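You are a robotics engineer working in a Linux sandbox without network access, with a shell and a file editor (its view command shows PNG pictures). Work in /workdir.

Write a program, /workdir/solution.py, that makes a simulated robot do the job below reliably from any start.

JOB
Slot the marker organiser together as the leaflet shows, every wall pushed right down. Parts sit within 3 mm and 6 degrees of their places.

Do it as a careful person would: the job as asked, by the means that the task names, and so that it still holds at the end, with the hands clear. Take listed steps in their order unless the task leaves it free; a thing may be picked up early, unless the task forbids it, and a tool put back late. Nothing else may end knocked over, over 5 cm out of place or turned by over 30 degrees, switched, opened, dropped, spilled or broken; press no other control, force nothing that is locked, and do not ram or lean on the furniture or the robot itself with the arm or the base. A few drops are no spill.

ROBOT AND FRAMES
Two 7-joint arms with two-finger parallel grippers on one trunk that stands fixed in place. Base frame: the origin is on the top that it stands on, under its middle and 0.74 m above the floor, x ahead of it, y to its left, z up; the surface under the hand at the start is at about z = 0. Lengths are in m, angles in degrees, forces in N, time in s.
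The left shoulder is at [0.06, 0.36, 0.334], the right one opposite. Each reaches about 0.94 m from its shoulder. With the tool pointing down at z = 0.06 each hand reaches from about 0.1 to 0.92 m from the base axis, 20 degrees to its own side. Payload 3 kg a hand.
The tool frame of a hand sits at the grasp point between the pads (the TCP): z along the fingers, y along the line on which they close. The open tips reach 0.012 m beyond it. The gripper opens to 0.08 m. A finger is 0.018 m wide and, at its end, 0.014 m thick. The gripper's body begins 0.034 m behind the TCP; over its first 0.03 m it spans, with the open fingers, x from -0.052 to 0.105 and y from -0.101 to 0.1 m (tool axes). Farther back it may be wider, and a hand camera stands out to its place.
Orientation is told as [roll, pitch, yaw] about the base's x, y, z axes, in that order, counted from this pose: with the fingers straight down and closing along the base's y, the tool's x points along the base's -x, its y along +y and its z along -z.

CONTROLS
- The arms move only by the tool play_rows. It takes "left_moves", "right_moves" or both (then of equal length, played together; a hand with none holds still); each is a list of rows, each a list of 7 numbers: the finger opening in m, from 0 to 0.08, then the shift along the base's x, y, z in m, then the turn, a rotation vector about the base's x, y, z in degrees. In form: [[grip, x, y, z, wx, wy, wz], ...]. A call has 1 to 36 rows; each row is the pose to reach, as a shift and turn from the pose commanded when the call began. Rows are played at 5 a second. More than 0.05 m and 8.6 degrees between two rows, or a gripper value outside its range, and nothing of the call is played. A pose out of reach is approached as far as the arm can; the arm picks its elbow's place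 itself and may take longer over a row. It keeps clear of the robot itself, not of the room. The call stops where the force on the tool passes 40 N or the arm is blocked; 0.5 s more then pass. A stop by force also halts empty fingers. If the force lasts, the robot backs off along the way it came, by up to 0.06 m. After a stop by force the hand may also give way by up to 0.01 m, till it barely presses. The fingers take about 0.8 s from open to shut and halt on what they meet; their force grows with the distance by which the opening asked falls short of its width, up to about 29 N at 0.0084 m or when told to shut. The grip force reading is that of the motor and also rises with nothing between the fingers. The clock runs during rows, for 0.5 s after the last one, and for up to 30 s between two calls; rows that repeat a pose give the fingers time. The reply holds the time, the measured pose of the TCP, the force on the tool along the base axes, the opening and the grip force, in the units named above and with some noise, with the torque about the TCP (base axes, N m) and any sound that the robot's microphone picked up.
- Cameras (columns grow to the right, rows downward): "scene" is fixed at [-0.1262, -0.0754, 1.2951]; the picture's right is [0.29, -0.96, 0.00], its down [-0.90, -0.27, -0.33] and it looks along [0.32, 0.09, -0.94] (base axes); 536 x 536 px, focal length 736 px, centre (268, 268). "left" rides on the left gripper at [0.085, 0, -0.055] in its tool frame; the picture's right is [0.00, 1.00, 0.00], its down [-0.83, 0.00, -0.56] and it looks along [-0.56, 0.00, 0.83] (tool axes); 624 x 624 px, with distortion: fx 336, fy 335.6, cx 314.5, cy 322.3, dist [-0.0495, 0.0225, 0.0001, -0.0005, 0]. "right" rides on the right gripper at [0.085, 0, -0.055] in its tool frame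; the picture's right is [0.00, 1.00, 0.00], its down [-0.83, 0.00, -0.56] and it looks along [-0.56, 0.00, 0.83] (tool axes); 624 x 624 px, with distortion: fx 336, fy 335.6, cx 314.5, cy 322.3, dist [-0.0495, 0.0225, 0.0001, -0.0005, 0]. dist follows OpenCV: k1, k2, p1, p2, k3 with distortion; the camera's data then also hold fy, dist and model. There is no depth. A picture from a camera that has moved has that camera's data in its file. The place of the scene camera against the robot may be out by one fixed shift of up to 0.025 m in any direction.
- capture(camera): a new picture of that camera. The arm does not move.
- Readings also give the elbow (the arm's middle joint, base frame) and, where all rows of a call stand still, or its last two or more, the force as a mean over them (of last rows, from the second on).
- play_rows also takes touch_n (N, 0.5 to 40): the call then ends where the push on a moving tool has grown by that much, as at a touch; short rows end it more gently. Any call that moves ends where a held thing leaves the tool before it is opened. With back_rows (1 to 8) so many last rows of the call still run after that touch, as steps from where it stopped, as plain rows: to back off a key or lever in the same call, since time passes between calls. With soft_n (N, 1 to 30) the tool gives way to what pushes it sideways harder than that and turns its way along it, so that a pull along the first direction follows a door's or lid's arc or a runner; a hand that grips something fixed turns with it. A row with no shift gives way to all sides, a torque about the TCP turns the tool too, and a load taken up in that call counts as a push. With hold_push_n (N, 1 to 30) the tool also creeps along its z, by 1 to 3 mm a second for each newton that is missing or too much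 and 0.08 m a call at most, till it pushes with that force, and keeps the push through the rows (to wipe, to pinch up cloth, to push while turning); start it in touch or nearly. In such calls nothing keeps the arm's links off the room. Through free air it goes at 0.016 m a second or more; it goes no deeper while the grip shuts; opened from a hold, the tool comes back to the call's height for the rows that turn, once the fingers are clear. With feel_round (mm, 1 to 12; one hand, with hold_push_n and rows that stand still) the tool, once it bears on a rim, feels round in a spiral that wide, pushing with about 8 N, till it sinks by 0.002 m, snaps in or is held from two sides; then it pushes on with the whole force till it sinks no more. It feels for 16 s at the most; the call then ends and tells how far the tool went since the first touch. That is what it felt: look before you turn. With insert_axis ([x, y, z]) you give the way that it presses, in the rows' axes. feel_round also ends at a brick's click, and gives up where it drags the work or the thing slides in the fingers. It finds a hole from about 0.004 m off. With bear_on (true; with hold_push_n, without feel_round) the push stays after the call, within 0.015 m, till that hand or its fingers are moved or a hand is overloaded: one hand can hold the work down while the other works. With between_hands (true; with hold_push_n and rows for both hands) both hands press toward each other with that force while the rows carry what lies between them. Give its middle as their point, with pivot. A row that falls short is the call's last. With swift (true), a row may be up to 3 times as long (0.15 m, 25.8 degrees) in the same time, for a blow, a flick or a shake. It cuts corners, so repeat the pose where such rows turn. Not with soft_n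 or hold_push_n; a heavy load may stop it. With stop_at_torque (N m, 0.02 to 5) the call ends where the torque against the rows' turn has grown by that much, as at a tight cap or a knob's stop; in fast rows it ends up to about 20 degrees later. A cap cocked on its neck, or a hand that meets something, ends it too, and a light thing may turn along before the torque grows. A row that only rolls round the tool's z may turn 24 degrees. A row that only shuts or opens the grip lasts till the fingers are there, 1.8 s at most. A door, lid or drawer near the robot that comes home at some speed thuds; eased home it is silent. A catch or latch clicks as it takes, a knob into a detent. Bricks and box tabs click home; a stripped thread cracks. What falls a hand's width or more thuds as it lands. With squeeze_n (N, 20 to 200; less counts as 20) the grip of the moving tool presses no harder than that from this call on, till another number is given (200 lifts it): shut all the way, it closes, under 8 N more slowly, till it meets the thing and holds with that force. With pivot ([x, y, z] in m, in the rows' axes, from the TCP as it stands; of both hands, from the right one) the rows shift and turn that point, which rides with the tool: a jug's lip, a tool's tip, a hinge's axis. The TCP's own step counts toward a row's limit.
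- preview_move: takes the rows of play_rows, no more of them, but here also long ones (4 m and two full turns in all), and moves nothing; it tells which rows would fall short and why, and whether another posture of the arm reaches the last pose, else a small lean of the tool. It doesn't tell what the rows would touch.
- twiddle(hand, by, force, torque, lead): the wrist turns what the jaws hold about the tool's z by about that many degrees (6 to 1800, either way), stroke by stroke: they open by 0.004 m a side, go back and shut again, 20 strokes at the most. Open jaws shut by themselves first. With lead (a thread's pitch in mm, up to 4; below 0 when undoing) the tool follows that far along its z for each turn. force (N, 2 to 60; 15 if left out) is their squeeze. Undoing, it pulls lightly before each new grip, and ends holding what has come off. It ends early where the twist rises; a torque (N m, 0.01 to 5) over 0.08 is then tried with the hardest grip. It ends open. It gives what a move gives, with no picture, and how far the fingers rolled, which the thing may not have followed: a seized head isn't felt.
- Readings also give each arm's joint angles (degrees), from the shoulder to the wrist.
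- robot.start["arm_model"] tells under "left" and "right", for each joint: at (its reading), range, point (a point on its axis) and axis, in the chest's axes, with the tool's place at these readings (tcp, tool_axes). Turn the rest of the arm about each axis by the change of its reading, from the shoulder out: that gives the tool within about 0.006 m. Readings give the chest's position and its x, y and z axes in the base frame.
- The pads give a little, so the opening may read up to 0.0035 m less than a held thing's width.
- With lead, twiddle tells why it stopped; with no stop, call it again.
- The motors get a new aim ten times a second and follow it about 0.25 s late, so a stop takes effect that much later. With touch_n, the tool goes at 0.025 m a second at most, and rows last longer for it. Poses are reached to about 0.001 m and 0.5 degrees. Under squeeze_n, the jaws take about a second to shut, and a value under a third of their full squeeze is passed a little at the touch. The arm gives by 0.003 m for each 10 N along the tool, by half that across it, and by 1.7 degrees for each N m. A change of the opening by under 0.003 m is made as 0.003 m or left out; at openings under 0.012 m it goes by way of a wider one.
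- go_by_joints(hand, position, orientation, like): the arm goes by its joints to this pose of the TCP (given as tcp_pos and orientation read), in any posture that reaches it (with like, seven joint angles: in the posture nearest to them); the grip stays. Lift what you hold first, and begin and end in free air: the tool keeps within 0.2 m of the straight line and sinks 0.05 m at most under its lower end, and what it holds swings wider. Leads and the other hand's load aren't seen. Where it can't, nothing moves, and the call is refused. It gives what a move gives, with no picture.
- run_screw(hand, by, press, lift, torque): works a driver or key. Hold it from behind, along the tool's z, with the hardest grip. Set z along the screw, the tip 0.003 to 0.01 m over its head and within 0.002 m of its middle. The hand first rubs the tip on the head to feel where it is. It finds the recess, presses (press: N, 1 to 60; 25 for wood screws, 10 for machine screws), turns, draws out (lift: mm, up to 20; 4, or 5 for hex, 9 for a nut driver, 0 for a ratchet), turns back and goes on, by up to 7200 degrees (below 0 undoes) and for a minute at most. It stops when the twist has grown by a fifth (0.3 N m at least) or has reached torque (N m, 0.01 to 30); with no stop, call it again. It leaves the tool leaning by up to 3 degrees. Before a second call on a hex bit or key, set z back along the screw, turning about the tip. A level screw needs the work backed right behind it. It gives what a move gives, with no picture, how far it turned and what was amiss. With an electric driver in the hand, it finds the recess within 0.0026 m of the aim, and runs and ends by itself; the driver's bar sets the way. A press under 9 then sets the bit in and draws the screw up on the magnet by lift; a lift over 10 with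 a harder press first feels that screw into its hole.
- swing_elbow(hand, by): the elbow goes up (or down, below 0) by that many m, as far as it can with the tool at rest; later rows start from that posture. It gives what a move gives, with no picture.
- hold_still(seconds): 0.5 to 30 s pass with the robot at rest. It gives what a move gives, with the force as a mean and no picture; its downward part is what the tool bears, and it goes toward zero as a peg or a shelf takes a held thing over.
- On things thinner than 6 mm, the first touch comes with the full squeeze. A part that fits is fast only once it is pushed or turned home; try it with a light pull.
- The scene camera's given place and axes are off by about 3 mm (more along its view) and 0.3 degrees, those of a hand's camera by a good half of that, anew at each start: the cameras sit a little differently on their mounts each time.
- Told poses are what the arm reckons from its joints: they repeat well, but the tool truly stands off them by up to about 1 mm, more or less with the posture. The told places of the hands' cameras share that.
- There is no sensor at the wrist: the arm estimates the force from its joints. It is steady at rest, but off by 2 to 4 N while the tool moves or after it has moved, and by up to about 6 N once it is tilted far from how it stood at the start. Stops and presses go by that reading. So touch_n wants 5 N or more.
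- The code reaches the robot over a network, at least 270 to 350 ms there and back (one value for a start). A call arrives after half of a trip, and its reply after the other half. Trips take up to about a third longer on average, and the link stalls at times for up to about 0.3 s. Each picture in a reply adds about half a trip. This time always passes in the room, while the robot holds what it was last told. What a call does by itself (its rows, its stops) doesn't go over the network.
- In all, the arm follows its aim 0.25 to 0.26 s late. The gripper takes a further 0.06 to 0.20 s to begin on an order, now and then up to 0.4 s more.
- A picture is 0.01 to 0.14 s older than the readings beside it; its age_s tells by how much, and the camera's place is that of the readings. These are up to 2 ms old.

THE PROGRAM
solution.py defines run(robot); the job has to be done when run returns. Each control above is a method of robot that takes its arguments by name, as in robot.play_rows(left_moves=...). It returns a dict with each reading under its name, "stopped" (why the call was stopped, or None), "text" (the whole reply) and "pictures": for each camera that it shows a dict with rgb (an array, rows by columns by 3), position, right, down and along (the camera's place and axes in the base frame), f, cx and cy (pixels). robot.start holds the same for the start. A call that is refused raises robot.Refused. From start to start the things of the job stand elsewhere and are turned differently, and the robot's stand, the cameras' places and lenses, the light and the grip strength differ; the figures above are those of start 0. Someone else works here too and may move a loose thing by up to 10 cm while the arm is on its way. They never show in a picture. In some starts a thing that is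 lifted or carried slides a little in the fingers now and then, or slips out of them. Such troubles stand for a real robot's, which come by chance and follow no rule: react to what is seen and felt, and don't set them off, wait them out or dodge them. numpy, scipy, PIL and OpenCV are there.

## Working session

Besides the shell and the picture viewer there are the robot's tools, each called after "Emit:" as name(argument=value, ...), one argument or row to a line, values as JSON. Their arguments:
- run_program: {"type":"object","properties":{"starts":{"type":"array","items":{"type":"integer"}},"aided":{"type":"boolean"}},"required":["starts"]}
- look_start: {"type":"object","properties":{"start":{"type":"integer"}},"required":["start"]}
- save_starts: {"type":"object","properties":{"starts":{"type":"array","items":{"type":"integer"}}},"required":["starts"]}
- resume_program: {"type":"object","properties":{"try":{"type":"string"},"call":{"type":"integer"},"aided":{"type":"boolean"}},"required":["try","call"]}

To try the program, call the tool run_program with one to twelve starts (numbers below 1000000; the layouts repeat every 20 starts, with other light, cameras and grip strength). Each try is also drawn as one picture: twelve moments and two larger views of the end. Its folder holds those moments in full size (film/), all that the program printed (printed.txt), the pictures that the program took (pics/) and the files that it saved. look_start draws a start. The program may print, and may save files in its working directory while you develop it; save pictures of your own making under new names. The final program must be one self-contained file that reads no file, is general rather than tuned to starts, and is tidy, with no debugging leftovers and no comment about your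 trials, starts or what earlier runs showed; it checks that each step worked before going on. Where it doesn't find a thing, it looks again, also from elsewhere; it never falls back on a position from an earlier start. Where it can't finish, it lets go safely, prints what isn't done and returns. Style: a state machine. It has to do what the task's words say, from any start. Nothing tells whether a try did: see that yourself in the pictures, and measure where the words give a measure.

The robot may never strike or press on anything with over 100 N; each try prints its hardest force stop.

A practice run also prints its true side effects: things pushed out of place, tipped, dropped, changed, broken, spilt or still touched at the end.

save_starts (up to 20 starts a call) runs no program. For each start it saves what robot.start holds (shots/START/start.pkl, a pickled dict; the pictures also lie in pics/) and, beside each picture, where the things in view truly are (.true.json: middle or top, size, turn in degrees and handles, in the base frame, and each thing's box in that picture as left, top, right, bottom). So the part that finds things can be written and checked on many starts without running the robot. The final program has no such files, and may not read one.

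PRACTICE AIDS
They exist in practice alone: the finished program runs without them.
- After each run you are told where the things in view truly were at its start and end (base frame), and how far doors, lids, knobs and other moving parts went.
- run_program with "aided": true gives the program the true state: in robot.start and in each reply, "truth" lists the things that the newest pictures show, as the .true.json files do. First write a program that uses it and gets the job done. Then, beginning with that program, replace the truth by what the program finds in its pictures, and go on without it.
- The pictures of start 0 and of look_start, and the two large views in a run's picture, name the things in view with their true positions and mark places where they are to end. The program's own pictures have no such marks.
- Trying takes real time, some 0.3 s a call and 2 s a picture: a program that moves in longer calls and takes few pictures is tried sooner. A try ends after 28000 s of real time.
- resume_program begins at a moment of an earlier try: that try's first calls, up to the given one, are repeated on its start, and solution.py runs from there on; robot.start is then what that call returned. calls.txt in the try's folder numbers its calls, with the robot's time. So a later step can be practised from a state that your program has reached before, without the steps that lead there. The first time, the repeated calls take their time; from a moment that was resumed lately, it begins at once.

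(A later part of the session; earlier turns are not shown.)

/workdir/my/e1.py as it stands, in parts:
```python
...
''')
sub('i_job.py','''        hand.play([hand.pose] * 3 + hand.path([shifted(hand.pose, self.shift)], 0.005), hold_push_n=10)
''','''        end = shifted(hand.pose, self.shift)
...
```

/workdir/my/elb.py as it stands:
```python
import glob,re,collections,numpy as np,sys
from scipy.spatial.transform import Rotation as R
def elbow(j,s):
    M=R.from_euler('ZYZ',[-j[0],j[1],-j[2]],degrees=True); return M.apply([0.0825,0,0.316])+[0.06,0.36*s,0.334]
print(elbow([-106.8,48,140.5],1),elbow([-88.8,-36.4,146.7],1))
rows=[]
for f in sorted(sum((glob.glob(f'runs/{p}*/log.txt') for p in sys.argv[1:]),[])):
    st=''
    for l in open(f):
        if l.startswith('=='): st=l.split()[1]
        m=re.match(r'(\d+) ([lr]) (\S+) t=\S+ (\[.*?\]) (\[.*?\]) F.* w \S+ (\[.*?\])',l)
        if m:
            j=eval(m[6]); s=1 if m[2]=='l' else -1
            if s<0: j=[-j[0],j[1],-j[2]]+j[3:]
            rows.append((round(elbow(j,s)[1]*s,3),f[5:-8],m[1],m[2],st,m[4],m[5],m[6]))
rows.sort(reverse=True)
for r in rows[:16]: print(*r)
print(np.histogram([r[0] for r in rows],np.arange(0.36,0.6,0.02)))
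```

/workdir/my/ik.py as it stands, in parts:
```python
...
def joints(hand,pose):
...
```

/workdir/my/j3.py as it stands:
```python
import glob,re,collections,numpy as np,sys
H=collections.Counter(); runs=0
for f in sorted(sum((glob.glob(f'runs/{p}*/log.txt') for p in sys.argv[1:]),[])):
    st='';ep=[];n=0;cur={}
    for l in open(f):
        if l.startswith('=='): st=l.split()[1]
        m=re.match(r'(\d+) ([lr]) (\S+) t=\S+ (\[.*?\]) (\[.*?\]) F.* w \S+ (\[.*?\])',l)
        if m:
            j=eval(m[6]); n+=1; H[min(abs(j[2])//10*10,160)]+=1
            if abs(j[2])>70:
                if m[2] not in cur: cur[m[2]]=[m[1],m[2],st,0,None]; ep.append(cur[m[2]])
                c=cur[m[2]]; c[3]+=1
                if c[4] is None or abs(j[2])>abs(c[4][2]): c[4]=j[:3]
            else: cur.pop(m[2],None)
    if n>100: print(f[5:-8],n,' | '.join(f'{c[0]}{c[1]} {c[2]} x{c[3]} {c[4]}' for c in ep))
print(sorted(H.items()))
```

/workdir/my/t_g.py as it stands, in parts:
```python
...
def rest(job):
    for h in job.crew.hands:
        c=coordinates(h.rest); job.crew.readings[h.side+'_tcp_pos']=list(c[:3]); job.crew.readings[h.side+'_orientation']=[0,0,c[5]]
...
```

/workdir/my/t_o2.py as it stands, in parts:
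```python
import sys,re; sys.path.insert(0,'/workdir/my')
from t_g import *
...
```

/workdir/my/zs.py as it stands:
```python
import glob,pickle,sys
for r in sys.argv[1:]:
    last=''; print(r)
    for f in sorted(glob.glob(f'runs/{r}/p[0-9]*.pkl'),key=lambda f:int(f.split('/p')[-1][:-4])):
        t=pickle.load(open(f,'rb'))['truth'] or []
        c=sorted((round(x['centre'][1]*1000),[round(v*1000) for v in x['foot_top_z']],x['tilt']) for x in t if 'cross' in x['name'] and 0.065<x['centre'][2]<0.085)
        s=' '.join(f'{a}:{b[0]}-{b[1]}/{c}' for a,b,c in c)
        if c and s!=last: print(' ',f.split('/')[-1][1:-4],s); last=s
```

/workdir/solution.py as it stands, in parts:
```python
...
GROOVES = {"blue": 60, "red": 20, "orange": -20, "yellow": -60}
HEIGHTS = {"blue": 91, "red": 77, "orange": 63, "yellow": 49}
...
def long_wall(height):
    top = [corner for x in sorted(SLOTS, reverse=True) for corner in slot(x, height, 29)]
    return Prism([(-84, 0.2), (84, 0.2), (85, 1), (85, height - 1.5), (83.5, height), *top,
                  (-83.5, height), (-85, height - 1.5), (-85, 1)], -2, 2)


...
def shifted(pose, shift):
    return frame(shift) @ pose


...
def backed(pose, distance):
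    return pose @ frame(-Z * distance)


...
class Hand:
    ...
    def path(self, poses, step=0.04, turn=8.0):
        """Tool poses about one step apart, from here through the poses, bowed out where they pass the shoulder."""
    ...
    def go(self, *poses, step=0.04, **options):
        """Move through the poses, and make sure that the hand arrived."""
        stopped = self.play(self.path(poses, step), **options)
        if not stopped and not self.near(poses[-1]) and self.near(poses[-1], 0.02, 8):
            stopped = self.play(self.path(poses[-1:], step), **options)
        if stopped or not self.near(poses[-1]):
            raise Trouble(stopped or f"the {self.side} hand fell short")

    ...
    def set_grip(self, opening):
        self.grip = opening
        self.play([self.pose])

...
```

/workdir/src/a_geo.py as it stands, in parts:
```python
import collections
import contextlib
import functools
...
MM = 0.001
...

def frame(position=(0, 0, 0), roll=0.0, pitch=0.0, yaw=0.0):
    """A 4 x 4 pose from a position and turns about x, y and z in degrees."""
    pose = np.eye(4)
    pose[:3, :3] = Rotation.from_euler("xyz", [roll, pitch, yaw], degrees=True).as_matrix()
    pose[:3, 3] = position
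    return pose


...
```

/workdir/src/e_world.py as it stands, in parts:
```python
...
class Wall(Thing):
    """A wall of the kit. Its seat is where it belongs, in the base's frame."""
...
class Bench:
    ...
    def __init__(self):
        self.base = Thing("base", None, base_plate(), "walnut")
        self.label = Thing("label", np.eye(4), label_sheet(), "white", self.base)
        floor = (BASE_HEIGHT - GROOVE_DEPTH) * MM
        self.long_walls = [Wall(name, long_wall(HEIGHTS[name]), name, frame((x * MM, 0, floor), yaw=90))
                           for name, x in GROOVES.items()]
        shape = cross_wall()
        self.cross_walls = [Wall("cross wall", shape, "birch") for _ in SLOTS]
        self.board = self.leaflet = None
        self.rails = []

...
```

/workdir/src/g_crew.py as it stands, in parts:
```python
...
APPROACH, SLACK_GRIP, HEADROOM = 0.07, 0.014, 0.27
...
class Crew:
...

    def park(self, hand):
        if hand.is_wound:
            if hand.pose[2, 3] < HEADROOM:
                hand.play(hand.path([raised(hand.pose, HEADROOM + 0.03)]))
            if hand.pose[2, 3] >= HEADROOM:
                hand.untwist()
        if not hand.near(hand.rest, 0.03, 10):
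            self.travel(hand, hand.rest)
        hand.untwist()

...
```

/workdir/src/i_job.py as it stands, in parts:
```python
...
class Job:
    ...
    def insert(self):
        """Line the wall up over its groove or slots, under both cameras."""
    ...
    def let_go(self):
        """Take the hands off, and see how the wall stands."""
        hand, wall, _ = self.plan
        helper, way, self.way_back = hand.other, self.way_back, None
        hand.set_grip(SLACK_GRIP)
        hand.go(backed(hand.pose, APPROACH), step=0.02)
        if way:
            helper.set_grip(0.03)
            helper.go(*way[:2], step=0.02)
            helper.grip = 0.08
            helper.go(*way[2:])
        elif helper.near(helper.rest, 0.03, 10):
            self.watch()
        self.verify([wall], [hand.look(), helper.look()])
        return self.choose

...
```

Emit:
run_program(
  starts=[109,104,121,112],
  aided=true,
)

```text
start 109: the program ran to its end; ended at 1355 s after 744 calls; force stops 0; side effects: none; picture: runs/058_start109/film.png
truly, at the start (base frame, m): yellow long wall middle [0.361, 0.172, 0.034], turned -90.0 degrees; orange long wall middle [0.237, 0.172, 0.041], turned -90.0 degrees; red long wall middle [0.423, 0.172, 0.048], turned -90.0 degrees; blue long wall middle [0.299, 0.172, 0.055], turned -90.0 degrees; sloping cross wall middle [0.315, -0.188, 0.052], turned 0.0 degrees; sloping cross wall middle [0.315, -0.228, 0.052], turned -180.0 degrees; sloping cross wall middle [0.315, -0.268, 0.052], turned 0.0 degrees; sloping cross wall middle [0.315, -0.308, 0.052], turned 0.0 degrees; sloping cross wall middle [0.315, -0.348, 0.052], turned -180.0 degrees; organiser leaflet middle [0.627, -0.059, 0.133], turned -90.0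 degrees; organiser work board middle [0.355, -0.05, 0.012], turned -90.0 degrees; grooved organiser base middle [0.315, -0.05, 0.019], turned -90.0 degrees
truly, at the end (base frame, m): yellow long wall middle [0.258, -0.052, 0.046], turned -90.0 degrees; orange long wall middle [0.298, -0.052, 0.053], turned -90.0 degrees; red long wall middle [0.338, -0.052, 0.06], turned -90.0 degrees; blue long wall middle [0.378, -0.052, 0.067], turned -90.0 degrees; sloping cross wall middle [0.318, -0.052, 0.072], turned 0.0 degrees; sloping cross wall middle [0.318, -0.088, 0.073], turned 0.0 degrees; sloping cross wall middle [0.318, -0.016, 0.073], turned 0.0 degrees; sloping cross wall middle [0.318, 0.02, 0.073], turned 0.0 degrees; sloping cross wall middle [0.318, -0.123, 0.073], turned 0.0 degrees
 Rb Lr Ro Ry Rc press-Lc Lb* press-Lc Lc Lc Lc Lc firm_up press-Rc firm_up press-Lc firm_up press-Lc firm_up press-Lc firm_up press-Lc firm_up inspect finish

start 104: the program ran to its end; ended at 1777 s after 950 calls; force stops 0; side effects: none; picture: runs/058_start104/film.png
truly, at the start (base frame, m): yellow long wall middle [0.361, 0.272, 0.034], turned -90.0 degrees; orange long wall middle [0.237, 0.272, 0.041], turned -90.0 degrees; red long wall middle [0.423, 0.272, 0.048], turned -90.0 degrees; blue long wall middle [0.299, 0.272, 0.055], turned -90.0 degrees; sloping cross wall middle [0.315, -0.088, 0.052], turned 0.0 degrees; sloping cross wall middle [0.315, -0.128, 0.052], turned -180.0 degrees; sloping cross wall middle [0.315, -0.168, 0.052], turned 0.0 degrees; sloping cross wall middle [0.315, -0.208, 0.052], turned 0.0 degrees; sloping cross wall middle [0.315, -0.248, 0.052], turned -180.0 degrees; organiser leaflet middle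 [0.629, 0.0, 0.133], turned -91.0 degrees; organiser work board middle [0.355, 0.05, 0.012], turned -90.0 degrees; grooved organiser base middle [0.315, 0.05, 0.019], turned -90.0 degrees
truly, at the end (base frame, m): yellow long wall middle [0.257, 0.049, 0.046], turned -90.0 degrees; orange long wall middle [0.297, 0.049, 0.053], turned -90.0 degrees; red long wall middle [0.337, 0.048, 0.06], turned -90.0 degrees; blue long wall middle [0.377, 0.048, 0.067], turned -90.0 degrees; sloping cross wall middle [0.317, -0.024, 0.073], turned 0.0 degrees; sloping cross wall middle [0.317, 0.012, 0.073], turned 0.0 degrees; sloping cross wall middle [0.317, 0.048, 0.072], turned 0.0 degrees; sloping cross wall middle [0.318, 0.084, 0.073], turned 0.0 degrees; sloping cross wall middle [0.318, 0.12, 0.073], turned 0.0 degrees
 Rb [71 bring: stopped in row 5 (right hand): the held thing left the tool; the comma] recover look_again Lb Lr Ro Ry Rc Lb* press-Rc Lc press-Rc Lb* press-Rc press-Rc Lc Lc [618 bring: stopped in row 5 (left hand): the held thing left the tool; the comman] recover look_again Lc Lc [723 bring: stopped in row 4 (left hand): the held thing left the tool; the comman] recover look_again Rc firm_up press-Lc firm_up press-Rc firm_up press-Rc firm_up press-Rc firm_up press-Rc firm_up inspect finish

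start 121: the program ran to its end; ended at 1267 s after 694 calls; force stops 0; side effects: none; picture: runs/058_start121/film.png
truly, at the start (base frame, m): yellow long wall middle [0.311, 0.172, 0.034], turned -90.0 degrees; orange long wall middle [0.187, 0.172, 0.041], turned -90.0 degrees; red long wall middle [0.373, 0.172, 0.048], turned -90.0 degrees; blue long wall middle [0.249, 0.172, 0.055], turned -90.0 degrees; sloping cross wall middle [0.265, -0.188, 0.052], turned 0.0 degrees; sloping cross wall middle [0.265, -0.228, 0.052], turned -180.0 degrees; sloping cross wall middle [0.265, -0.268, 0.052], turned 0.0 degrees; sloping cross wall middle [0.265, -0.308, 0.052], turned 0.0 degrees; sloping cross wall middle [0.265, -0.348, 0.052], turned -180.0 degrees; organiser leaflet middle [0.584, -0.016, 0.133], turned -91.0 degrees
truly, at the end (base frame, m): yellow long wall middle [0.204, -0.054, 0.046], turned -89.0 degrees; orange long wall middle [0.244, -0.053, 0.053], turned -89.0 degrees; red long wall middle [0.284, -0.052, 0.06], turned -89.0 degrees; blue long wall middle [0.324, -0.05, 0.067], turned -89.0 degrees; sloping cross wall middle [0.263, 0.02, 0.073], turned 1.0 degrees; sloping cross wall middle [0.266, -0.088, 0.073], turned 1.0 degrees; sloping cross wall middle [0.265, -0.052, 0.072], turned 1.0 degrees; sloping cross wall middle [0.264, -0.016, 0.073], turned 1.0 degrees; sloping cross wall middle [0.266, -0.124, 0.073], turned 2.0 degrees
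 Rb Rr Ro Ry Rc Lc Lc Lc Lc firm_up press-Rc firm_up press-Lc firm_up press-Lc firm_up press-Lc firm_up press-Lc firm_up inspect finish

start 112: the program ran to its end; ended at 1600 s after 856 calls; force stops 0; side effects: none; picture: runs/058_start112/film.png
truly, at the start (base frame, m): yellow long wall middle [0.361, 0.372, 0.034], turned -90.0 degrees; orange long wall middle [0.237, 0.372, 0.041], turned -90.0 degrees; red long wall middle [0.423, 0.372, 0.048], turned -90.0 degrees; blue long wall middle [0.299, 0.372, 0.055], turned -90.0 degrees; sloping cross wall middle [0.315, 0.012, 0.052], turned 0.0 degrees; sloping cross wall middle [0.315, -0.028, 0.052], turned -180.0 degrees; sloping cross wall middle [0.315, -0.068, 0.052], turned 0.0 degrees; sloping cross wall middle [0.315, -0.108, 0.052], turned 0.0 degrees; sloping cross wall middle [0.315, -0.148, 0.052], turned -180.0 degrees; organiser leaflet middle [0.63, 0.064, 0.133], turned -91.0 degrees; grooved organiser base middle [0.315, 0.15, 0.019], turned -90.0 degrees; organiser work board middle [0.355, 0.15, 0.012], turned -90.0 degrees
truly, at the end (base frame, m): yellow long wall middle [0.258, 0.15, 0.046], turned -91.0 degrees; orange long wall middle [0.298, 0.149, 0.053], turned 89.0 degrees; red long wall middle [0.338, 0.149, 0.06], turned -91.0 degrees; blue long wall middle [0.378, 0.148, 0.067], turned -91.0 degrees; sloping cross wall middle [0.319, 0.221, 0.073], turned -1.0 degrees; sloping cross wall middle [0.318, 0.113, 0.072], turned -1.0 degrees; sloping cross wall middle [0.318, 0.149, 0.072], turned -1.0 degrees; sloping cross wall middle [0.319, 0.185, 0.073], turned -1.0 degrees; sloping cross wall middle [0.317, 0.077, 0.072], turned -1.0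 degrees
 Rb Lr Ro [169 let_go: the right hand fell short] recover look_again press-Ro Ly hand_over press-Ry Ry* Rc Rc Rc Rc press-Rc Lc firm_up press-Rc firm_up press-Rc press-Rc firm_up press-Rc firm_up press-Rc firm_up press-Rc firm_up inspect finish
```

```bash
cd /workdir; python3 my/elb.py 058; python3 my/j3.py 058 | cut -c1-400; for r in 109 104 121 112; do python3 my/zs.py 058_start$r | tail -1; done; grep -E -B16 -A3 '^169 ' runs/058_start112/log.txt | grep -vE 'cap|cpu|measure' | sed -E 's/ M \[[^]]*\]//' | cut -c1-190; grep -c go_by runs/058*/log.txt; grep -h go_by runs/058*/log.txt | sed -E 's/.* w [0-9.]+ //' | sort | uniq -c | sort -rn | head -8
```

```text
[0.05467396 0.55920013 0.59275315] [0.100195   0.11608362 0.54742777]
0.472 058_start112 845 l inspect [0.2852, 0.1365, 0.3007] [9.7, -4.9, -49.3] [45, -45, 5, 164, -8, 55, 3]
0.467 058_start121 209 r choose [0.2048, -0.0536, 0.3001] [-0.1, -0.9, 90.7] [61, -37, 3, 158, 3, 58, -28]
0.463 058_start112 40 l survey [0.4497, 0.4199, 0.5798] [0.3, -0.1, -99.9] [38, -33, -31, 108, -16, 100, -92]
0.46 058_start121 585 r press [0.3238, -0.2851, 0.2385] [0.2, -40.1, 109.8] [25, -38, -33, 168, 20, 62, -122]
0.46 058_start109 279 r choose [0.4501, -0.4205, 0.5796] [0.0, -0.1, 100.1] [38, -32, -31, 108, -16, 100, -92]
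0.457 058_start112 700 l choose [0.4499, 0.4204, 0.5804] [0.3, -0.1, -100.2] [37, -32, -30, 108, -16, 100, -93]
0.457 058_start104 710 l choose [0.3824, 0.2712, 0.3773] [-0.3, 0.1, -50.2] [32, -42, -14, 149, -10, 73, -26]
0.454 058_start121 211 l choose [0.2657, 0.0795, 0.3004] [0.1, -29.5, -114.8] [44, -39, 0, 164, 36, 52, -93]
0.453 058_start112 175 r look_again [0.4037, -0.2238, 0.4691] [11.1, 6.4, 151.0] [50, -32, -17, 128, -19, 91, -113]
0.453 058_start109 640 r press [0.3455, -0.2925, 0.2382] [-0.2, -39.8, 99.9] [23, -37, -32, 168, 25, 56, -118]
0.452 058_start112 843 l inspect [0.2858, 0.1367, 0.2581] [9.8, -4.8, -49.3] [44, -40, 5, 168, -9, 47, 5]
0.451 058_start112 753 l press [0.3465, 0.3177, 0.2387] [0.3, -39.8, -100.5] [21, -36, -35, 166, 21, 59, -120]
0.447 058_start104 938 l inspect [0.4504, 0.4208, 0.5803] [-0.3, -0.1, -100.1] [33, -31, -28, 107, -14, 100, -94]
0.446 058_start104 607 l choose [0.4503, 0.4209, 0.5796] [0.2, -0.1, -99.8] [32, -31, -28, 108, -14, 99, -94]
0.445 058_start109 281 l choose [0.3444, 0.1189, 0.3001] [0.4, -39.8, -100.1] [39, -35, -11, 162, 45, 47, -101]
0.444 058_start112 420 r pick [0.402, -0.2636, 0.3647] [0.3, 0.4, 139.8] [32, -37, -14, 148, -10, 69, -116]
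(array([155, 190, 212,  52,  16,   3,   0,   0,   0,   0,   0]), array([0.36, 0.38, 0.4 , 0.42, 0.44, 0.46, 0.48, 0.5 , 0.52, 0.54, 0.56,
       0.58]))
058_start104 733 
058_start109 575 613r press x10 [-67, -17, 127]
058_start112 655 
058_start121 544 557r press x1 [-13, -11, 80] | 606l press x7 [-49, -16, 117]
[(0, 629), (10, 890), (20, 625), (30, 188), (40, 106), (50, 43), (60, 8), (70, 2), (80, 1), (90, 1), (110, 7), (120, 7)]
  693 -123:29-116/0 -88:29-116/0 -52:29-116/0 -16:29-116/0 20:29-116/0
  921 -24:29-117/0 12:29-116/0 48:29-116/0 84:29-116/0 120:29-117/1
  664 -124:29-117/0 -88:29-116/0 -52:29-116/0 -16:29-116/0 20:29-117/0
  830 77:29-116/0 113:29-116/0 149:29-116/0 185:29-116/0 221:29-117/0
158 r 10 t=316.9 [0.2956, 0.2347, 0.0806] [0.1, -44.2, -89.9] F [0.5, 0.4, 3.3] w 0.0032 [68, 71, 12, 43, -23, 110, -193]  
159 r 10 t=319.7 [0.2953, 0.235, 0.0788] [0.2, -43.9, -90.0] F [0.6, 0.8, 3.6] w 0.0032 [68, 70, 12, 44, -23, 110, -193]  
160 r 2 t=321.0 [0.295, 0.2356, 0.0766] [0.3, -44.0, -90.0] F [0.9, 3.2, 6.5] w 0.0032 [68, 71, 12, 43, -23, 110, -193]  
161 r 2 t=322.2 [0.2954, 0.2361, 0.0748] [0.0, -43.6, -90.2] F [-0.4, 3.3, 9.3] w 0.0032 [67, 71, 12, 43, -22, 110, -193]  
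162 r 2 t=323.6 [0.2956, 0.2361, 0.0748] [-0.1, -43.6, -90.2] F [-1.0, 2.2, 14.0] w 0.0032 [67, 71, 12, 43, -22, 110, -193]  
163 r 2 t=324.9 [0.2959, 0.236, 0.0748] [-0.1, -43.6, -90.1] F [-1.9, -0.5, 19.2] w 0.0032 [67, 71, 12, 43, -22, 110, -193]  
164 r 10 t=327.8 [0.2957, 0.236, 0.0747] [0.2, -43.8, -89.9] F [-0.7, 4.0, 17.2] w 0.0032 [68, 71, 12, 43, -23, 110, -193]  
165 r 1 t=329.0 [0.2957, 0.2347, 0.0745] [0.0, -43.9, -89.7] F [-1.0, 1.4, 5.5] w 0.0032 [67, 71, 12, 44, -23, 109, -193]  
== straighten 167
== let_go 167
168 r 1 t=332.7 [0.2958, 0.2348, 0.0744] [0.0, -43.9, -89.8] F [0.7, -1.1, 1.3] w 0.0144 [67, 71, 12, 44, -23, 109, -193]  
169 r 4 t=334.0 [0.2953, 0.2442, 0.0844] [-0.1, -43.8, -89.8] F [2.0, -1.4, 1.0] w 0.0144 [70, 80, 11, 25, -23, 118, -196]  
!! the right hand fell short
== recover 169
runs/058_start104/log.txt:17
runs/058_start109/log.txt:14
runs/058_start112/log.txt:21
runs/058_start121/log.txt:18
     40 [14, -27, -16, 108, -7, 98, -101]  
      7 [15, -27, -16, 108, -8, 98, -101]  
      5 [15, -27, -16, 108, -7, 98, -101]  
      4 [15, -27, -17, 108, -8, 98, -101]  
      3 [14, -27, -16, 108, -7, 98, -102]  
      2 [14, -28, -16, 108, -7, 98, -101]  
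      2 [14, -27, -16, 108, -8, 98, -101]  
      2 [13, -27, -15, 108, -7, 98, -102]  
```

```bash
cd /workdir; python3 - <<'E'
import sys; sys.path.insert(0,'/workdir/my'); from ed import *
sub('i_job.py','''        hand.set_grip(SLACK_GRIP)
        hand.go(backed(hand.pose, APPROACH), step=0.02)
''','''        hand.set_grip(SLACK_GRIP)
        hand.go(shifted(hand.pose, Z * APPROACH), step=0.02)
''')
sub('e_world.py','''        self.long_walls = [Wall(name, long_wall(HEIGHTS[name]), name, frame((x * MM, 0, floor), yaw=90))
                           for name, x in GROOVES.items()]''','''        self.long_walls = [Wall(f"{paint} wall", long_wall(HEIGHTS[paint]), paint, frame((x * MM, 0, floor), yaw=90))
                           for paint, x in GROOVES.items()]''')
sub('g_crew.py','''    def park(self, hand):
''','''    def park(self, hand):
        """Bring a hand to rest. A wound-up arm first rises clear of the bench and then goes by its joints."""
''')
sub('a_geo.py','''import collections
''','''"""Slots the marker organiser together: the four long walls from back to front, then the cross walls from the middle out.

The parts are found and followed by fitting their outlines to the pictures of the hand cameras."""

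import collections
''')
sub('a_geo.py','''

def frame(''','''

# ---------------------------------------------------------------- geometry

def frame(''')
E
cat src/*.py > solution.py; python3 my/lint.py; grep -n '\.name\b' solution.py | grep -v 'f"' ; head -22 solution.py; grep -niE 'start [0-9]|trial|debug|pickle|open\(|truth' solution.py; cp -r src src_bak_2330; cp solution.py final_059.py
```

```text
long lines [] 1987
224:        self.name, self.local, self.shape, self.paint, self.host = name, pose, shape, paint, host
"""Slots the marker organiser together: the four long walls from back to front, then the cross walls from the middle out.

The parts are found and followed by fitting their outlines to the pictures of the hand cameras."""

import collections
import contextlib
import functools
import itertools

import cv2
import numpy as np
from scipy.spatial.transform import Rotation

MM = 0.001
DEG = np.pi / 180
X, Y, Z = np.eye(3)
RNG = np.random.default_rng(0)


# ---------------------------------------------------------------- geometry

def frame(position=(0, 0, 0), roll=0.0, pitch=0.0, yaw=0.0):
958:    trials = []
967:        trials.append(((share - 0.3) * count, share * (count > 30), thing.local))
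968:    _, share, thing.local = max(trials, key=lambda trial: trial[0])
1067:    def trial(bonus=0.0):
1072:    trials = [trial(bonus=0.08)]
1077:        trials.append(trial())
1078:    wall.local = max(trials, key=lambda scored: scored[0])[1]
```

Emit:
run_program(
  starts=[129,132,100,113,114,123],
  aided=false,
)

```text
start 129: the program ran to its end; ended at 1507 s after 807 calls; force stops 0; side effects: none; picture: runs/059_start129/film.png
truly, at the start (base frame, m): yellow long wall middle [0.361, 0.172, 0.034], turned -90.0 degrees; orange long wall middle [0.237, 0.172, 0.041], turned -90.0 degrees; red long wall middle [0.423, 0.172, 0.048], turned -90.0 degrees; blue long wall middle [0.299, 0.172, 0.055], turned -90.0 degrees; sloping cross wall middle [0.315, -0.188, 0.052], turned 0.0 degrees; sloping cross wall middle [0.315, -0.228, 0.052], turned -180.0 degrees; sloping cross wall middle [0.315, -0.268, 0.052], turned 0.0 degrees; sloping cross wall middle [0.315, -0.308, 0.052], turned 0.0 degrees; sloping cross wall middle [0.315, -0.348, 0.052], turned -180.0 degrees; organiser leaflet middle [0.627, -0.059, 0.133], turned -90.0 degrees; organiser work board middle [0.355, -0.05, 0.012], turned -90.0 degrees; grooved organiser base middle [0.315, -0.05, 0.019], turned -90.0 degrees
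truly, at the end (base frame, m): yellow long wall middle [0.255, -0.05, 0.046], turned -90.0 degrees; orange long wall middle [0.295, -0.05, 0.053], turned -90.0 degrees; red long wall middle [0.335, -0.051, 0.06], turned -90.0 degrees; blue long wall middle [0.375, -0.051, 0.067], turned -90.0 degrees; sloping cross wall middle [0.315, -0.05, 0.072], turned 0.0 degrees; sloping cross wall middle [0.315, -0.086, 0.073], turned 0.0 degrees; sloping cross wall middle [0.316, -0.015, 0.073], turned 0.0 degrees; sloping cross wall middle [0.316, 0.021, 0.073], turned 0.0 degrees; sloping cross wall middle [0.315, -0.122, 0.073], turned 0.0 degrees

start 132: the program ran to its end; ended at 1743 s after 916 calls; force stops 0; side effects: none; picture: runs/059_start132/film.png
truly, at the start (base frame, m): yellow long wall middle [0.361, 0.372, 0.034], turned -90.0 degrees; orange long wall middle [0.237, 0.372, 0.041], turned -90.0 degrees; red long wall middle [0.423, 0.372, 0.048], turned -90.0 degrees; blue long wall middle [0.299, 0.372, 0.055], turned -90.0 degrees; sloping cross wall middle [0.315, 0.012, 0.052], turned 0.0 degrees; sloping cross wall middle [0.315, -0.028, 0.052], turned -180.0 degrees; sloping cross wall middle [0.315, -0.068, 0.052], turned 0.0 degrees; sloping cross wall middle [0.315, -0.108, 0.052], turned 0.0 degrees; sloping cross wall middle [0.315, -0.148, 0.052], turned -180.0 degrees; organiser leaflet middle [0.63, 0.064, 0.133], turned -91.0 degrees; organiser work board middle [0.355, 0.15, 0.012], turned -90.0 degrees; grooved organiser base middle [0.315, 0.15, 0.019], turned -90.0 degrees
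truly, at the end (base frame, m): yellow long wall middle [0.258, 0.153, 0.046], turned -90.0 degrees; orange long wall middle [0.298, 0.153, 0.053], turned -90.0 degrees; red long wall middle [0.338, 0.152, 0.06], turned -90.0 degrees; blue long wall middle [0.378, 0.152, 0.067], turned -90.0 degrees; sloping cross wall middle [0.318, 0.224, 0.073], turned -1.0 degrees; sloping cross wall middle [0.318, 0.116, 0.072], turned 0.0 degrees; sloping cross wall middle [0.318, 0.152, 0.072], turned -1.0 degrees; sloping cross wall middle [0.318, 0.188, 0.073], turned 0.0 degrees; sloping cross wall middle [0.317, 0.081, 0.073], turned -1.0 degrees
bring: stopped in row 10 (right hand): the held thing left the tool; the commanded pose is now the measured one
hand_over: stopped in row 5 (left hand): the held thing left the tool; the commanded pose is now the measured one

start 100: the program ran to its end; ended at 1520 s after 803 calls; force stops 0; side effects: none; picture: runs/059_start100/film.png
truly, at the start (base frame, m): yellow long wall middle [0.311, 0.272, 0.034], turned -90.0 degrees; orange long wall middle [0.187, 0.272, 0.041], turned -90.0 degrees; red long wall middle [0.373, 0.272, 0.048], turned -90.0 degrees; blue long wall middle [0.249, 0.272, 0.055], turned -90.0 degrees; sloping cross wall middle [0.265, -0.088, 0.052], turned 0.0 degrees; sloping cross wall middle [0.265, -0.128, 0.052], turned -180.0 degrees; sloping cross wall middle [0.265, -0.168, 0.052], turned 0.0 degrees; sloping cross wall middle [0.265, -0.208, 0.052], turned 0.0 degrees; sloping cross wall middle [0.265, -0.248, 0.052], turned -180.0 degrees; organiser leaflet middle [0.587, 0.035, 0.133], turned -90.0 degrees
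truly, at the end (base frame, m): yellow long wall middle [0.207, 0.05, 0.046], turned -90.0 degrees; orange long wall middle [0.247, 0.05, 0.053], turned -90.0 degrees; red long wall middle [0.287, 0.049, 0.06], turned -90.0 degrees; blue long wall middle [0.327, 0.049, 0.067], turned -90.0 degrees; sloping cross wall middle [0.267, 0.049, 0.072], turned 0.0 degrees; sloping cross wall middle [0.267, 0.121, 0.073], turned 0.0 degrees; sloping cross wall middle [0.267, 0.085, 0.073], turned 0.0 degrees; sloping cross wall middle [0.267, 0.013, 0.073], turned 0.0 degrees; sloping cross wall middle [0.267, -0.022, 0.073], turned 0.0 degrees

start 113: the program ran to its end; ended at 1325 s after 754 calls; force stops 0; side effects: none; picture: runs/059_start113/film.png
truly, at the start (base frame, m): yellow long wall middle [0.361, 0.272, 0.034], turned -90.0 degrees; orange long wall middle [0.237, 0.272, 0.041], turned -90.0 degrees; red long wall middle [0.423, 0.272, 0.048], turned -90.0 degrees; blue long wall middle [0.299, 0.272, 0.055], turned -90.0 degrees; sloping cross wall middle [0.315, -0.088, 0.052], turned 0.0 degrees; sloping cross wall middle [0.315, -0.128, 0.052], turned -180.0 degrees; sloping cross wall middle [0.315, -0.168, 0.052], turned 0.0 degrees; sloping cross wall middle [0.315, -0.208, 0.052], turned 0.0 degrees; sloping cross wall middle [0.315, -0.248, 0.052], turned -180.0 degrees; organiser leaflet middle [0.635, 0.066, 0.133], turned -89.0 degrees; organiser work board middle [0.355, 0.05, 0.012], turned -90.0 degrees; grooved organiser base middle [0.315, 0.05, 0.019], turned -90.0 degrees
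truly, at the end (base frame, m): yellow long wall middle [0.256, 0.051, 0.046], turned -90.0 degrees; orange long wall middle [0.296, 0.051, 0.053], turned -90.0 degrees; red long wall middle [0.336, 0.051, 0.06], turned -90.0 degrees; blue long wall middle [0.376, 0.052, 0.067], turned -90.0 degrees; sloping cross wall middle [0.316, -0.02, 0.073], turned 0.0 degrees; sloping cross wall middle [0.316, 0.015, 0.072], turned 0.0 degrees; sloping cross wall middle [0.316, 0.051, 0.072], turned 0.0 degrees; sloping cross wall middle [0.316, 0.087, 0.072], turned 0.0 degrees; sloping cross wall middle [0.316, 0.123, 0.072], turned 0.0 degrees

start 114: the program ran to its end; ended at 1342 s after 754 calls; force stops 0; side effects: none; picture: runs/059_start114/film.png
truly, at the start (base frame, m): yellow long wall middle [0.311, 0.272, 0.034], turned -90.0 degrees; orange long wall middle [0.187, 0.272, 0.041], turned -90.0 degrees; red long wall middle [0.373, 0.272, 0.048], turned -90.0 degrees; blue long wall middle [0.249, 0.272, 0.055], turned -90.0 degrees; sloping cross wall middle [0.265, -0.088, 0.052], turned 0.0 degrees; sloping cross wall middle [0.265, -0.128, 0.052], turned -180.0 degrees; sloping cross wall middle [0.265, -0.168, 0.052], turned 0.0 degrees; sloping cross wall middle [0.265, -0.208, 0.052], turned 0.0 degrees; sloping cross wall middle [0.265, -0.248, 0.052], turned -180.0 degrees; organiser leaflet middle [0.588, 0.034, 0.133], turned -90.0 degrees; organiser work board middle [0.305, 0.05, 0.012], turned -90.0 degrees; grooved organiser base middle [0.265, 0.05, 0.019], turned -90.0 degrees
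truly, at the end (base frame, m): yellow long wall middle [0.206, 0.051, 0.046], turned -90.0 degrees; orange long wall middle [0.246, 0.051, 0.053], turned -90.0 degrees; red long wall middle [0.286, 0.051, 0.06], turned -90.0 degrees; blue long wall middle [0.326, 0.051, 0.067], turned -90.0 degrees; sloping cross wall middle [0.267, 0.051, 0.072], turned 0.0 degrees; sloping cross wall middle [0.267, 0.123, 0.073], turned 0.0 degrees; sloping cross wall middle [0.267, 0.087, 0.073], turned 0.0 degrees; sloping cross wall middle [0.266, 0.015, 0.072], turned 0.0 degrees; sloping cross wall middle [0.266, -0.021, 0.073], turned 0.0 degrees

start 123: the program ran to its end; ended at 2409 s after 1244 calls; force stops 0; side effects: none; picture: runs/059_start123/film.png
truly, at the start (base frame, m): yellow long wall middle [0.361, 0.172, 0.034], turned -90.0 degrees; orange long wall middle [0.237, 0.172, 0.041], turned -90.0 degrees; red long wall middle [0.423, 0.172, 0.048], turned -90.0 degrees; blue long wall middle [0.299, 0.172, 0.055], turned -90.0 degrees; sloping cross wall middle [0.315, -0.188, 0.052], turned 0.0 degrees; sloping cross wall middle [0.315, -0.228, 0.052], turned -180.0 degrees; sloping cross wall middle [0.315, -0.268, 0.052], turned 0.0 degrees; sloping cross wall middle [0.315, -0.308, 0.052], turned 0.0 degrees; sloping cross wall middle [0.315, -0.348, 0.052], turned -180.0 degrees; organiser leaflet middle [0.629, 0.07, 0.133], turned -91.0 degrees; organiser work board middle [0.355, -0.05, 0.012], turned -90.0 degrees; grooved organiser base middle [0.315, -0.05, 0.019], turned -90.0 degrees
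truly, at the end (base frame, m): yellow long wall middle [0.254, -0.06, 0.046], turned -90.0 degrees; orange long wall middle [0.295, -0.06, 0.053], turned -91.0 degrees; red long wall middle [0.334, -0.061, 0.06], turned -91.0 degrees; blue long wall middle [0.374, -0.061, 0.067], turned 89.0 degrees; sloping cross wall middle [0.315, -0.06, 0.072], turned -1.0 degrees; sloping cross wall middle [0.315, 0.011, 0.073], turned -1.0 degrees; sloping cross wall middle [0.315, -0.024, 0.072], turned 0.0 degrees; sloping cross wall middle [0.314, -0.096, 0.073], turned 0.0 degrees; sloping cross wall middle [0.314, -0.132, 0.073], turned 0.0 degrees
bring: stopped in row 6 (right hand): the held thing left the tool; the commanded pose is now the measured one
bring: stopped in row 8 (right hand): the held thing left the tool; the commanded pose is now the measured one
bring: stopped in row 4 (right hand): the held thing left the tool; the commanded pose is now the measured one
bring: stopped in row 6 (left hand): the held thing left the tool; the commanded pose is now the measured one
bring: stopped in row 5 (right hand): the held thing left the tool; the commanded pose is now the measured one
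pick: the cross wall is not where it was
bring: stopped in row 4 (left hand): the held thing left the tool; the commanded pose is now the measured one
```

View /workdir/runs/059_start123/film.png

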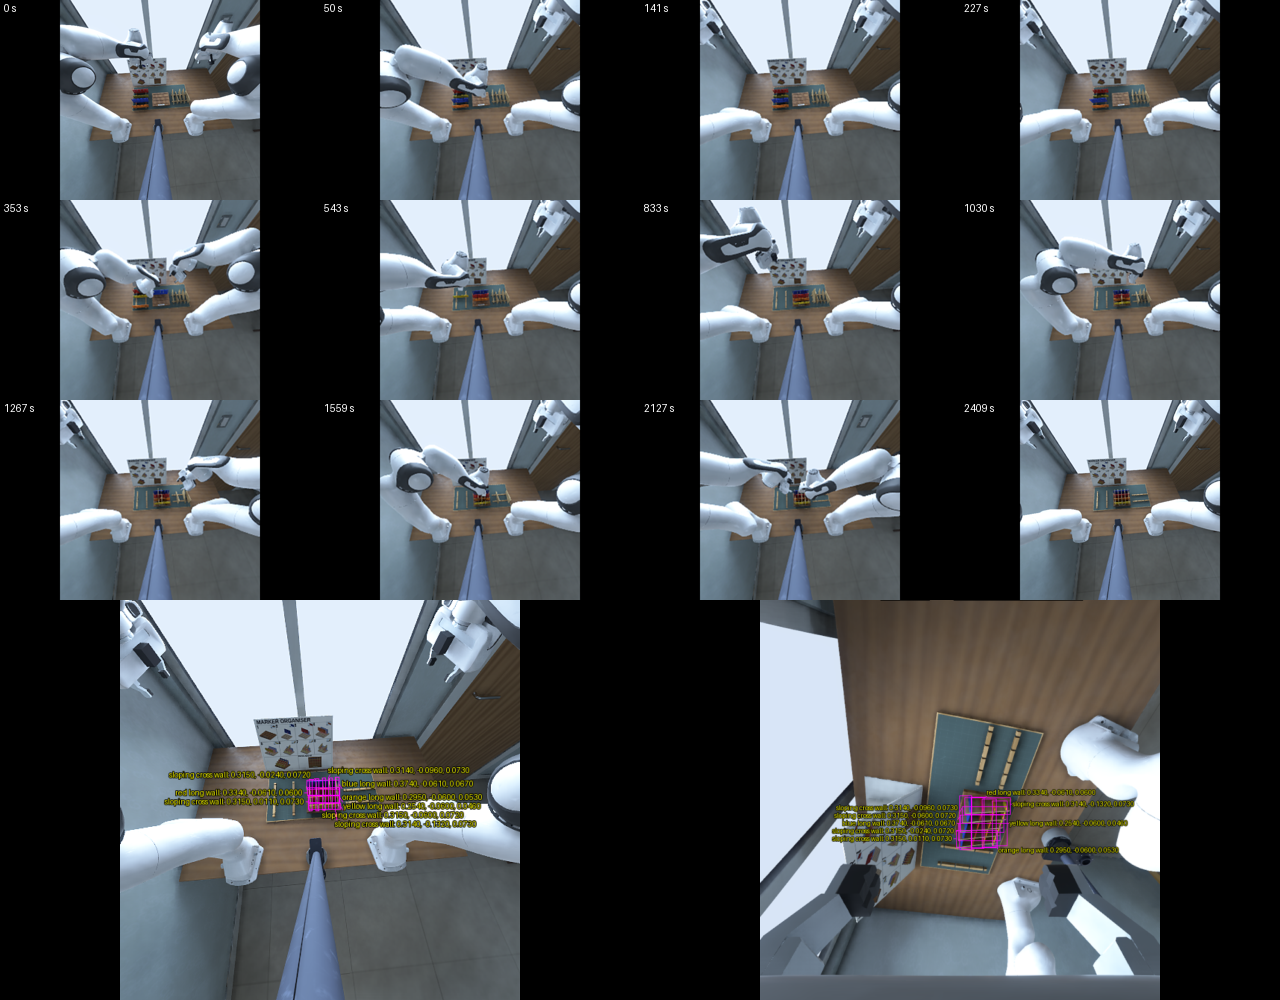

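Emit:
run_program(
  starts=[115,116,117,119,125,141],
  aided=false,
)

```text
start 115: the program ran to its end; ended at 1552 s after 847 calls; force stops 0; side effects: none; picture: runs/060_start115/film.png
truly, at the start (base frame, m): yellow long wall middle [0.311, 0.272, 0.034], turned -90.0 degrees; orange long wall middle [0.187, 0.272, 0.041], turned -90.0 degrees; red long wall middle [0.373, 0.272, 0.048], turned -90.0 degrees; blue long wall middle [0.249, 0.272, 0.055], turned -90.0 degrees; sloping cross wall middle [0.265, -0.088, 0.052], turned 0.0 degrees; sloping cross wall middle [0.265, -0.128, 0.052], turned -180.0 degrees; sloping cross wall middle [0.265, -0.168, 0.052], turned 0.0 degrees; sloping cross wall middle [0.265, -0.208, 0.052], turned 0.0 degrees; sloping cross wall middle [0.265, -0.248, 0.052], turned -180.0 degrees; organiser leaflet middle [0.583, 0.03, 0.133], turned -91.0 degrees; organiser work board middle [0.305, 0.05, 0.012], turned -90.0 degrees
truly, at the end (base frame, m): yellow long wall middle [0.206, 0.052, 0.046], turned -91.0 degrees; orange long wall middle [0.246, 0.052, 0.053], turned -91.0 degrees; red long wall middle [0.287, 0.051, 0.06], turned -91.0 degrees; blue long wall middle [0.326, 0.051, 0.067], turned -91.0 degrees; sloping cross wall middle [0.267, 0.051, 0.073], turned -1.0 degrees; sloping cross wall middle [0.268, 0.123, 0.073], turned -1.0 degrees; sloping cross wall middle [0.267, 0.088, 0.073], turned -1.0 degrees; sloping cross wall middle [0.266, 0.016, 0.072], turned -1.0 degrees; sloping cross wall middle [0.266, -0.02, 0.073], turned -1.0 degrees
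bring: stopped in row 5 (right hand): the held thing left the tool; the commanded pose is now the measured one
bring: stopped in row 4 (left hand): the held thing left the tool; the commanded pose is now the measured one
bring: stopped in row 4 (left hand): the held thing left the tool; the commanded pose is now the measured one

start 116: the program ran to its end; ended at 1685 s after 874 calls; force stops 0; side effects: none; picture: runs/060_start116/film.png
truly, at the start (base frame, m): yellow long wall middle [0.361, 0.222, 0.034], turned -90.0 degrees; orange long wall middle [0.237, 0.222, 0.041], turned -90.0 degrees; red long wall middle [0.423, 0.222, 0.048], turned -90.0 degrees; blue long wall middle [0.299, 0.222, 0.055], turned -90.0 degrees; sloping cross wall middle [0.315, -0.138, 0.052], turned 0.0 degrees; sloping cross wall middle [0.315, -0.178, 0.052], turned -180.0 degrees; sloping cross wall middle [0.315, -0.218, 0.052], turned 0.0 degrees; sloping cross wall middle [0.315, -0.258, 0.052], turned 0.0 degrees; sloping cross wall middle [0.315, -0.298, 0.052], turned -180.0 degrees; organiser leaflet middle [0.631, 0.009, 0.133], turned -92.0 degrees
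truly, at the end (base frame, m): yellow long wall middle [0.256, 0.001, 0.046], turned -91.0 degrees; orange long wall middle [0.296, 0.0, 0.053], turned -91.0 degrees; red long wall middle [0.336, 0.0, 0.06], turned -91.0 degrees; blue long wall middle [0.376, -0.001, 0.067], turned -91.0 degrees; sloping cross wall middle [0.315, -0.072, 0.073], turned -1.0 degrees; sloping cross wall middle [0.316, -0.036, 0.073], turned -1.0 degrees; sloping cross wall middle [0.316, 0.0, 0.072], turned -1.0 degrees; sloping cross wall middle [0.316, 0.036, 0.072], turned -1.0 degrees; sloping cross wall middle [0.317, 0.072, 0.073], turned -1.0 degrees
bring: stopped in row 9 (right hand): the held thing left the tool; the commanded pose is now the measured one
bring: stopped in row 5 (left hand): the held thing left the tool; the commanded pose is now the measured one

start 117: the program ran to its end; ended at 1344 s after 745 calls; force stops 0; side effects: none; picture: runs/060_start117/film.png
truly, at the start (base frame, m): yellow long wall middle [0.361, 0.222, 0.034], turned -90.0 degrees; orange long wall middle [0.237, 0.222, 0.041], turned -90.0 degrees; red long wall middle [0.423, 0.222, 0.048], turned -90.0 degrees; blue long wall middle [0.299, 0.222, 0.055], turned -90.0 degrees; sloping cross wall middle [0.315, -0.138, 0.052], turned 0.0 degrees; sloping cross wall middle [0.315, -0.178, 0.052], turned -180.0 degrees; sloping cross wall middle [0.315, -0.218, 0.052], turned 0.0 degrees; sloping cross wall middle [0.315, -0.258, 0.052], turned 0.0 degrees; sloping cross wall middle [0.315, -0.298, 0.052], turned -180.0 degrees; organiser leaflet middle [0.635, 0.0, 0.133], turned -92.0 degrees; organiser work board middle [0.355, 0.0, 0.012], turned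 -90.0 degrees; grooved organiser base middle [0.315, 0.0, 0.019], turned -90.0 degrees
truly, at the end (base frame, m): yellow long wall middle [0.257, 0.0, 0.046], turned -90.0 degrees; orange long wall middle [0.297, 0.0, 0.053], turned -90.0 degrees; red long wall middle [0.337, 0.001, 0.06], turned -90.0 degrees; blue long wall middle [0.377, 0.001, 0.067], turned -90.0 degrees; sloping cross wall middle [0.318, -0.071, 0.073], turned 0.0 degrees; sloping cross wall middle [0.317, -0.036, 0.073], turned 0.0 degrees; sloping cross wall middle [0.317, 0.0, 0.072], turned 0.0 degrees; sloping cross wall middle [0.317, 0.036, 0.073], turned 0.0 degrees; sloping cross wall middle [0.317, 0.072, 0.073], turned 0.0 degrees

start 119: the program ran to its end; ended at 1538 s after 834 calls; force stops 0; side effects: none; picture: runs/060_start119/film.png
truly, at the start (base frame, m): yellow long wall middle [0.311, 0.272, 0.034], turned -90.0 degrees; orange long wall middle [0.187, 0.272, 0.041], turned -90.0 degrees; red long wall middle [0.373, 0.272, 0.048], turned -90.0 degrees; blue long wall middle [0.249, 0.272, 0.055], turned -90.0 degrees; sloping cross wall middle [0.265, -0.088, 0.052], turned 0.0 degrees; sloping cross wall middle [0.265, -0.128, 0.052], turned -180.0 degrees; sloping cross wall middle [0.265, -0.168, 0.052], turned 0.0 degrees; sloping cross wall middle [0.265, -0.208, 0.052], turned 0.0 degrees; sloping cross wall middle [0.265, -0.248, 0.052], turned -180.0 degrees; organiser leaflet middle [0.585, 0.05, 0.133], turned -90.0 degrees
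truly, at the end (base frame, m): yellow long wall middle [0.206, 0.052, 0.046], turned -90.0 degrees; orange long wall middle [0.246, 0.051, 0.053], turned 90.0 degrees; red long wall middle [0.286, 0.051, 0.06], turned -90.0 degrees; blue long wall middle [0.326, 0.051, 0.067], turned -90.0 degrees; sloping cross wall middle [0.267, 0.051, 0.073], turned 0.0 degrees; sloping cross wall middle [0.267, 0.123, 0.073], turned 0.0 degrees; sloping cross wall middle [0.267, 0.087, 0.073], turned 0.0 degrees; sloping cross wall middle [0.266, 0.015, 0.072], turned 0.0 degrees; sloping cross wall middle [0.266, -0.021, 0.073], turned 0.0 degrees
bring: stopped in row 5 (right hand): the held thing left the tool; the commanded pose is now the measured one
bring: stopped in row 5 (right hand): the held thing left the tool; the commanded pose is now the measured one

start 125: the program ran to its end; ended at 1446 s after 773 calls; force stops 0; side effects: none; picture: runs/060_start125/film.png
truly, at the start (base frame, m): yellow long wall middle [0.361, 0.372, 0.034], turned -90.0 degrees; orange long wall middle [0.237, 0.372, 0.041], turned -90.0 degrees; red long wall middle [0.423, 0.372, 0.048], turned -90.0 degrees; blue long wall middle [0.299, 0.372, 0.055], turned -90.0 degrees; sloping cross wall middle [0.315, 0.012, 0.052], turned 0.0 degrees; sloping cross wall middle [0.315, -0.028, 0.052], turned -180.0 degrees; sloping cross wall middle [0.315, -0.068, 0.052], turned 0.0 degrees; sloping cross wall middle [0.315, -0.108, 0.052], turned 0.0 degrees; sloping cross wall middle [0.315, -0.148, 0.052], turned -180.0 degrees; organiser leaflet middle [0.634, 0.135, 0.133], turned -93.0 degrees; organiser work board middle [0.355, 0.15, 0.012], turned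 -90.0 degrees; grooved organiser base middle [0.315, 0.15, 0.019], turned -90.0 degrees
truly, at the end (base frame, m): yellow long wall middle [0.257, 0.149, 0.046], turned -90.0 degrees; orange long wall middle [0.297, 0.149, 0.053], turned 90.0 degrees; red long wall middle [0.337, 0.149, 0.06], turned -90.0 degrees; blue long wall middle [0.377, 0.148, 0.067], turned -90.0 degrees; sloping cross wall middle [0.317, 0.221, 0.073], turned 0.0 degrees; sloping cross wall middle [0.317, 0.113, 0.072], turned 0.0 degrees; sloping cross wall middle [0.317, 0.148, 0.072], turned 0.0 degrees; sloping cross wall middle [0.317, 0.185, 0.073], turned 0.0 degrees; sloping cross wall middle [0.317, 0.077, 0.073], turned 0.0 degrees

start 141: the program ran to its end; ended at 1262 s after 688 calls; force stops 0; side effects: none; picture: runs/060_start141/film.png
truly, at the start (base frame, m): yellow long wall middle [0.311, 0.172, 0.034], turned -90.0 degrees; orange long wall middle [0.187, 0.172, 0.041], turned -90.0 degrees; red long wall middle [0.373, 0.172, 0.048], turned -90.0 degrees; blue long wall middle [0.249, 0.172, 0.055], turned -90.0 degrees; sloping cross wall middle [0.265, -0.188, 0.052], turned 0.0 degrees; sloping cross wall middle [0.265, -0.228, 0.052], turned -180.0 degrees; sloping cross wall middle [0.265, -0.268, 0.052], turned 0.0 degrees; sloping cross wall middle [0.265, -0.308, 0.052], turned 0.0 degrees; sloping cross wall middle [0.265, -0.348, 0.052], turned -180.0 degrees; organiser leaflet middle [0.584, -0.016, 0.133], turned -91.0 degrees; organiser work board middle [0.305, -0.05, 0.012], turned -90.0 degrees; grooved organiser base middle [0.265, -0.05, 0.019], turned -90.0 degrees
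truly, at the end (base frame, m): yellow long wall middle [0.205, -0.051, 0.046], turned -89.0 degrees; orange long wall middle [0.245, -0.05, 0.053], turned -89.0 degrees; red long wall middle [0.285, -0.05, 0.06], turned -89.0 degrees; blue long wall middle [0.325, -0.049, 0.067], turned -89.0 degrees; sloping cross wall middle [0.265, -0.05, 0.072], turned 1.0 degrees; sloping cross wall middle [0.264, 0.022, 0.073], turned 1.0 degrees; sloping cross wall middle [0.265, -0.014, 0.073], turned 1.0 degrees; sloping cross wall middle [0.266, -0.086, 0.073], turned 1.0 degrees; sloping cross wall middle [0.267, -0.122, 0.073], turned 1.0 degrees
```

```bash
cd /workdir; cmp solution.py runs/060_start141/solution.py && cmp solution.py runs/059_start123/solution.py && cmp solution.py final_059.py && echo "solution.py is the tested version"; for r in runs/059_* runs/060_*; do echo "$r slips=$(grep -c 'left the tool' $r/printed.txt) notdone=$(grep -c 'Not done' $r/printed.txt) other=$(grep -vc 'left the tool' $r/printed.txt)"; done; grep capture runs/059_start123/calls.txt | tail -6; python3 - <<'E'
import glob
from PIL import Image
fs=sorted(glob.glob('/workdir/runs/059_start123/pics/*.png'),key=lambda f:int(f.split('/')[-1].split('_')[0]))[-6:]
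print(fs)
im=Image.new('RGB',(3*520,2*420))
for i,f in enumerate(fs): im.paste(Image.open(f).crop((112,90,512,413)).resize((520,420),Image.LANCZOS),(i%3*520,i//3*420))
im.save('/workdir/my/end123.png')
E
```

```text
solution.py is the tested version
runs/059_start100 slips=0 notdone=0 other=0
runs/059_start113 slips=0 notdone=0 other=0
runs/059_start114 slips=0 notdone=0 other=0
runs/059_start123 slips=6 notdone=0 other=1
runs/059_start129 slips=0 notdone=0 other=0
runs/059_start132 slips=2 notdone=0 other=0
runs/060_start115 slips=3 notdone=0 other=0
runs/060_start116 slips=2 notdone=0 other=0
runs/060_start117 slips=0 notdone=0 other=0
runs/060_start119 slips=2 notdone=0 other=0
runs/060_start125 slips=0 notdone=0 other=0
runs/060_start141 slips=0 notdone=0 other=0
1222 2369.1 s capture
1224 2372.1 s capture
1227 2377.8 s capture
1234 2390.4 s capture
1236 2393.5 s capture
1240 2400.8 s capture
['/workdir/runs/059_start123/pics/1294_left.png', '/workdir/runs/059_start123/pics/1296_left.png', '/workdir/runs/059_start123/pics/1299_left.png', '/workdir/runs/059_start123/pics/1306_right.png', '/workdir/runs/059_start123/pics/1308_right.png', '/workdir/runs/059_start123/pics/1312_right.png']
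```

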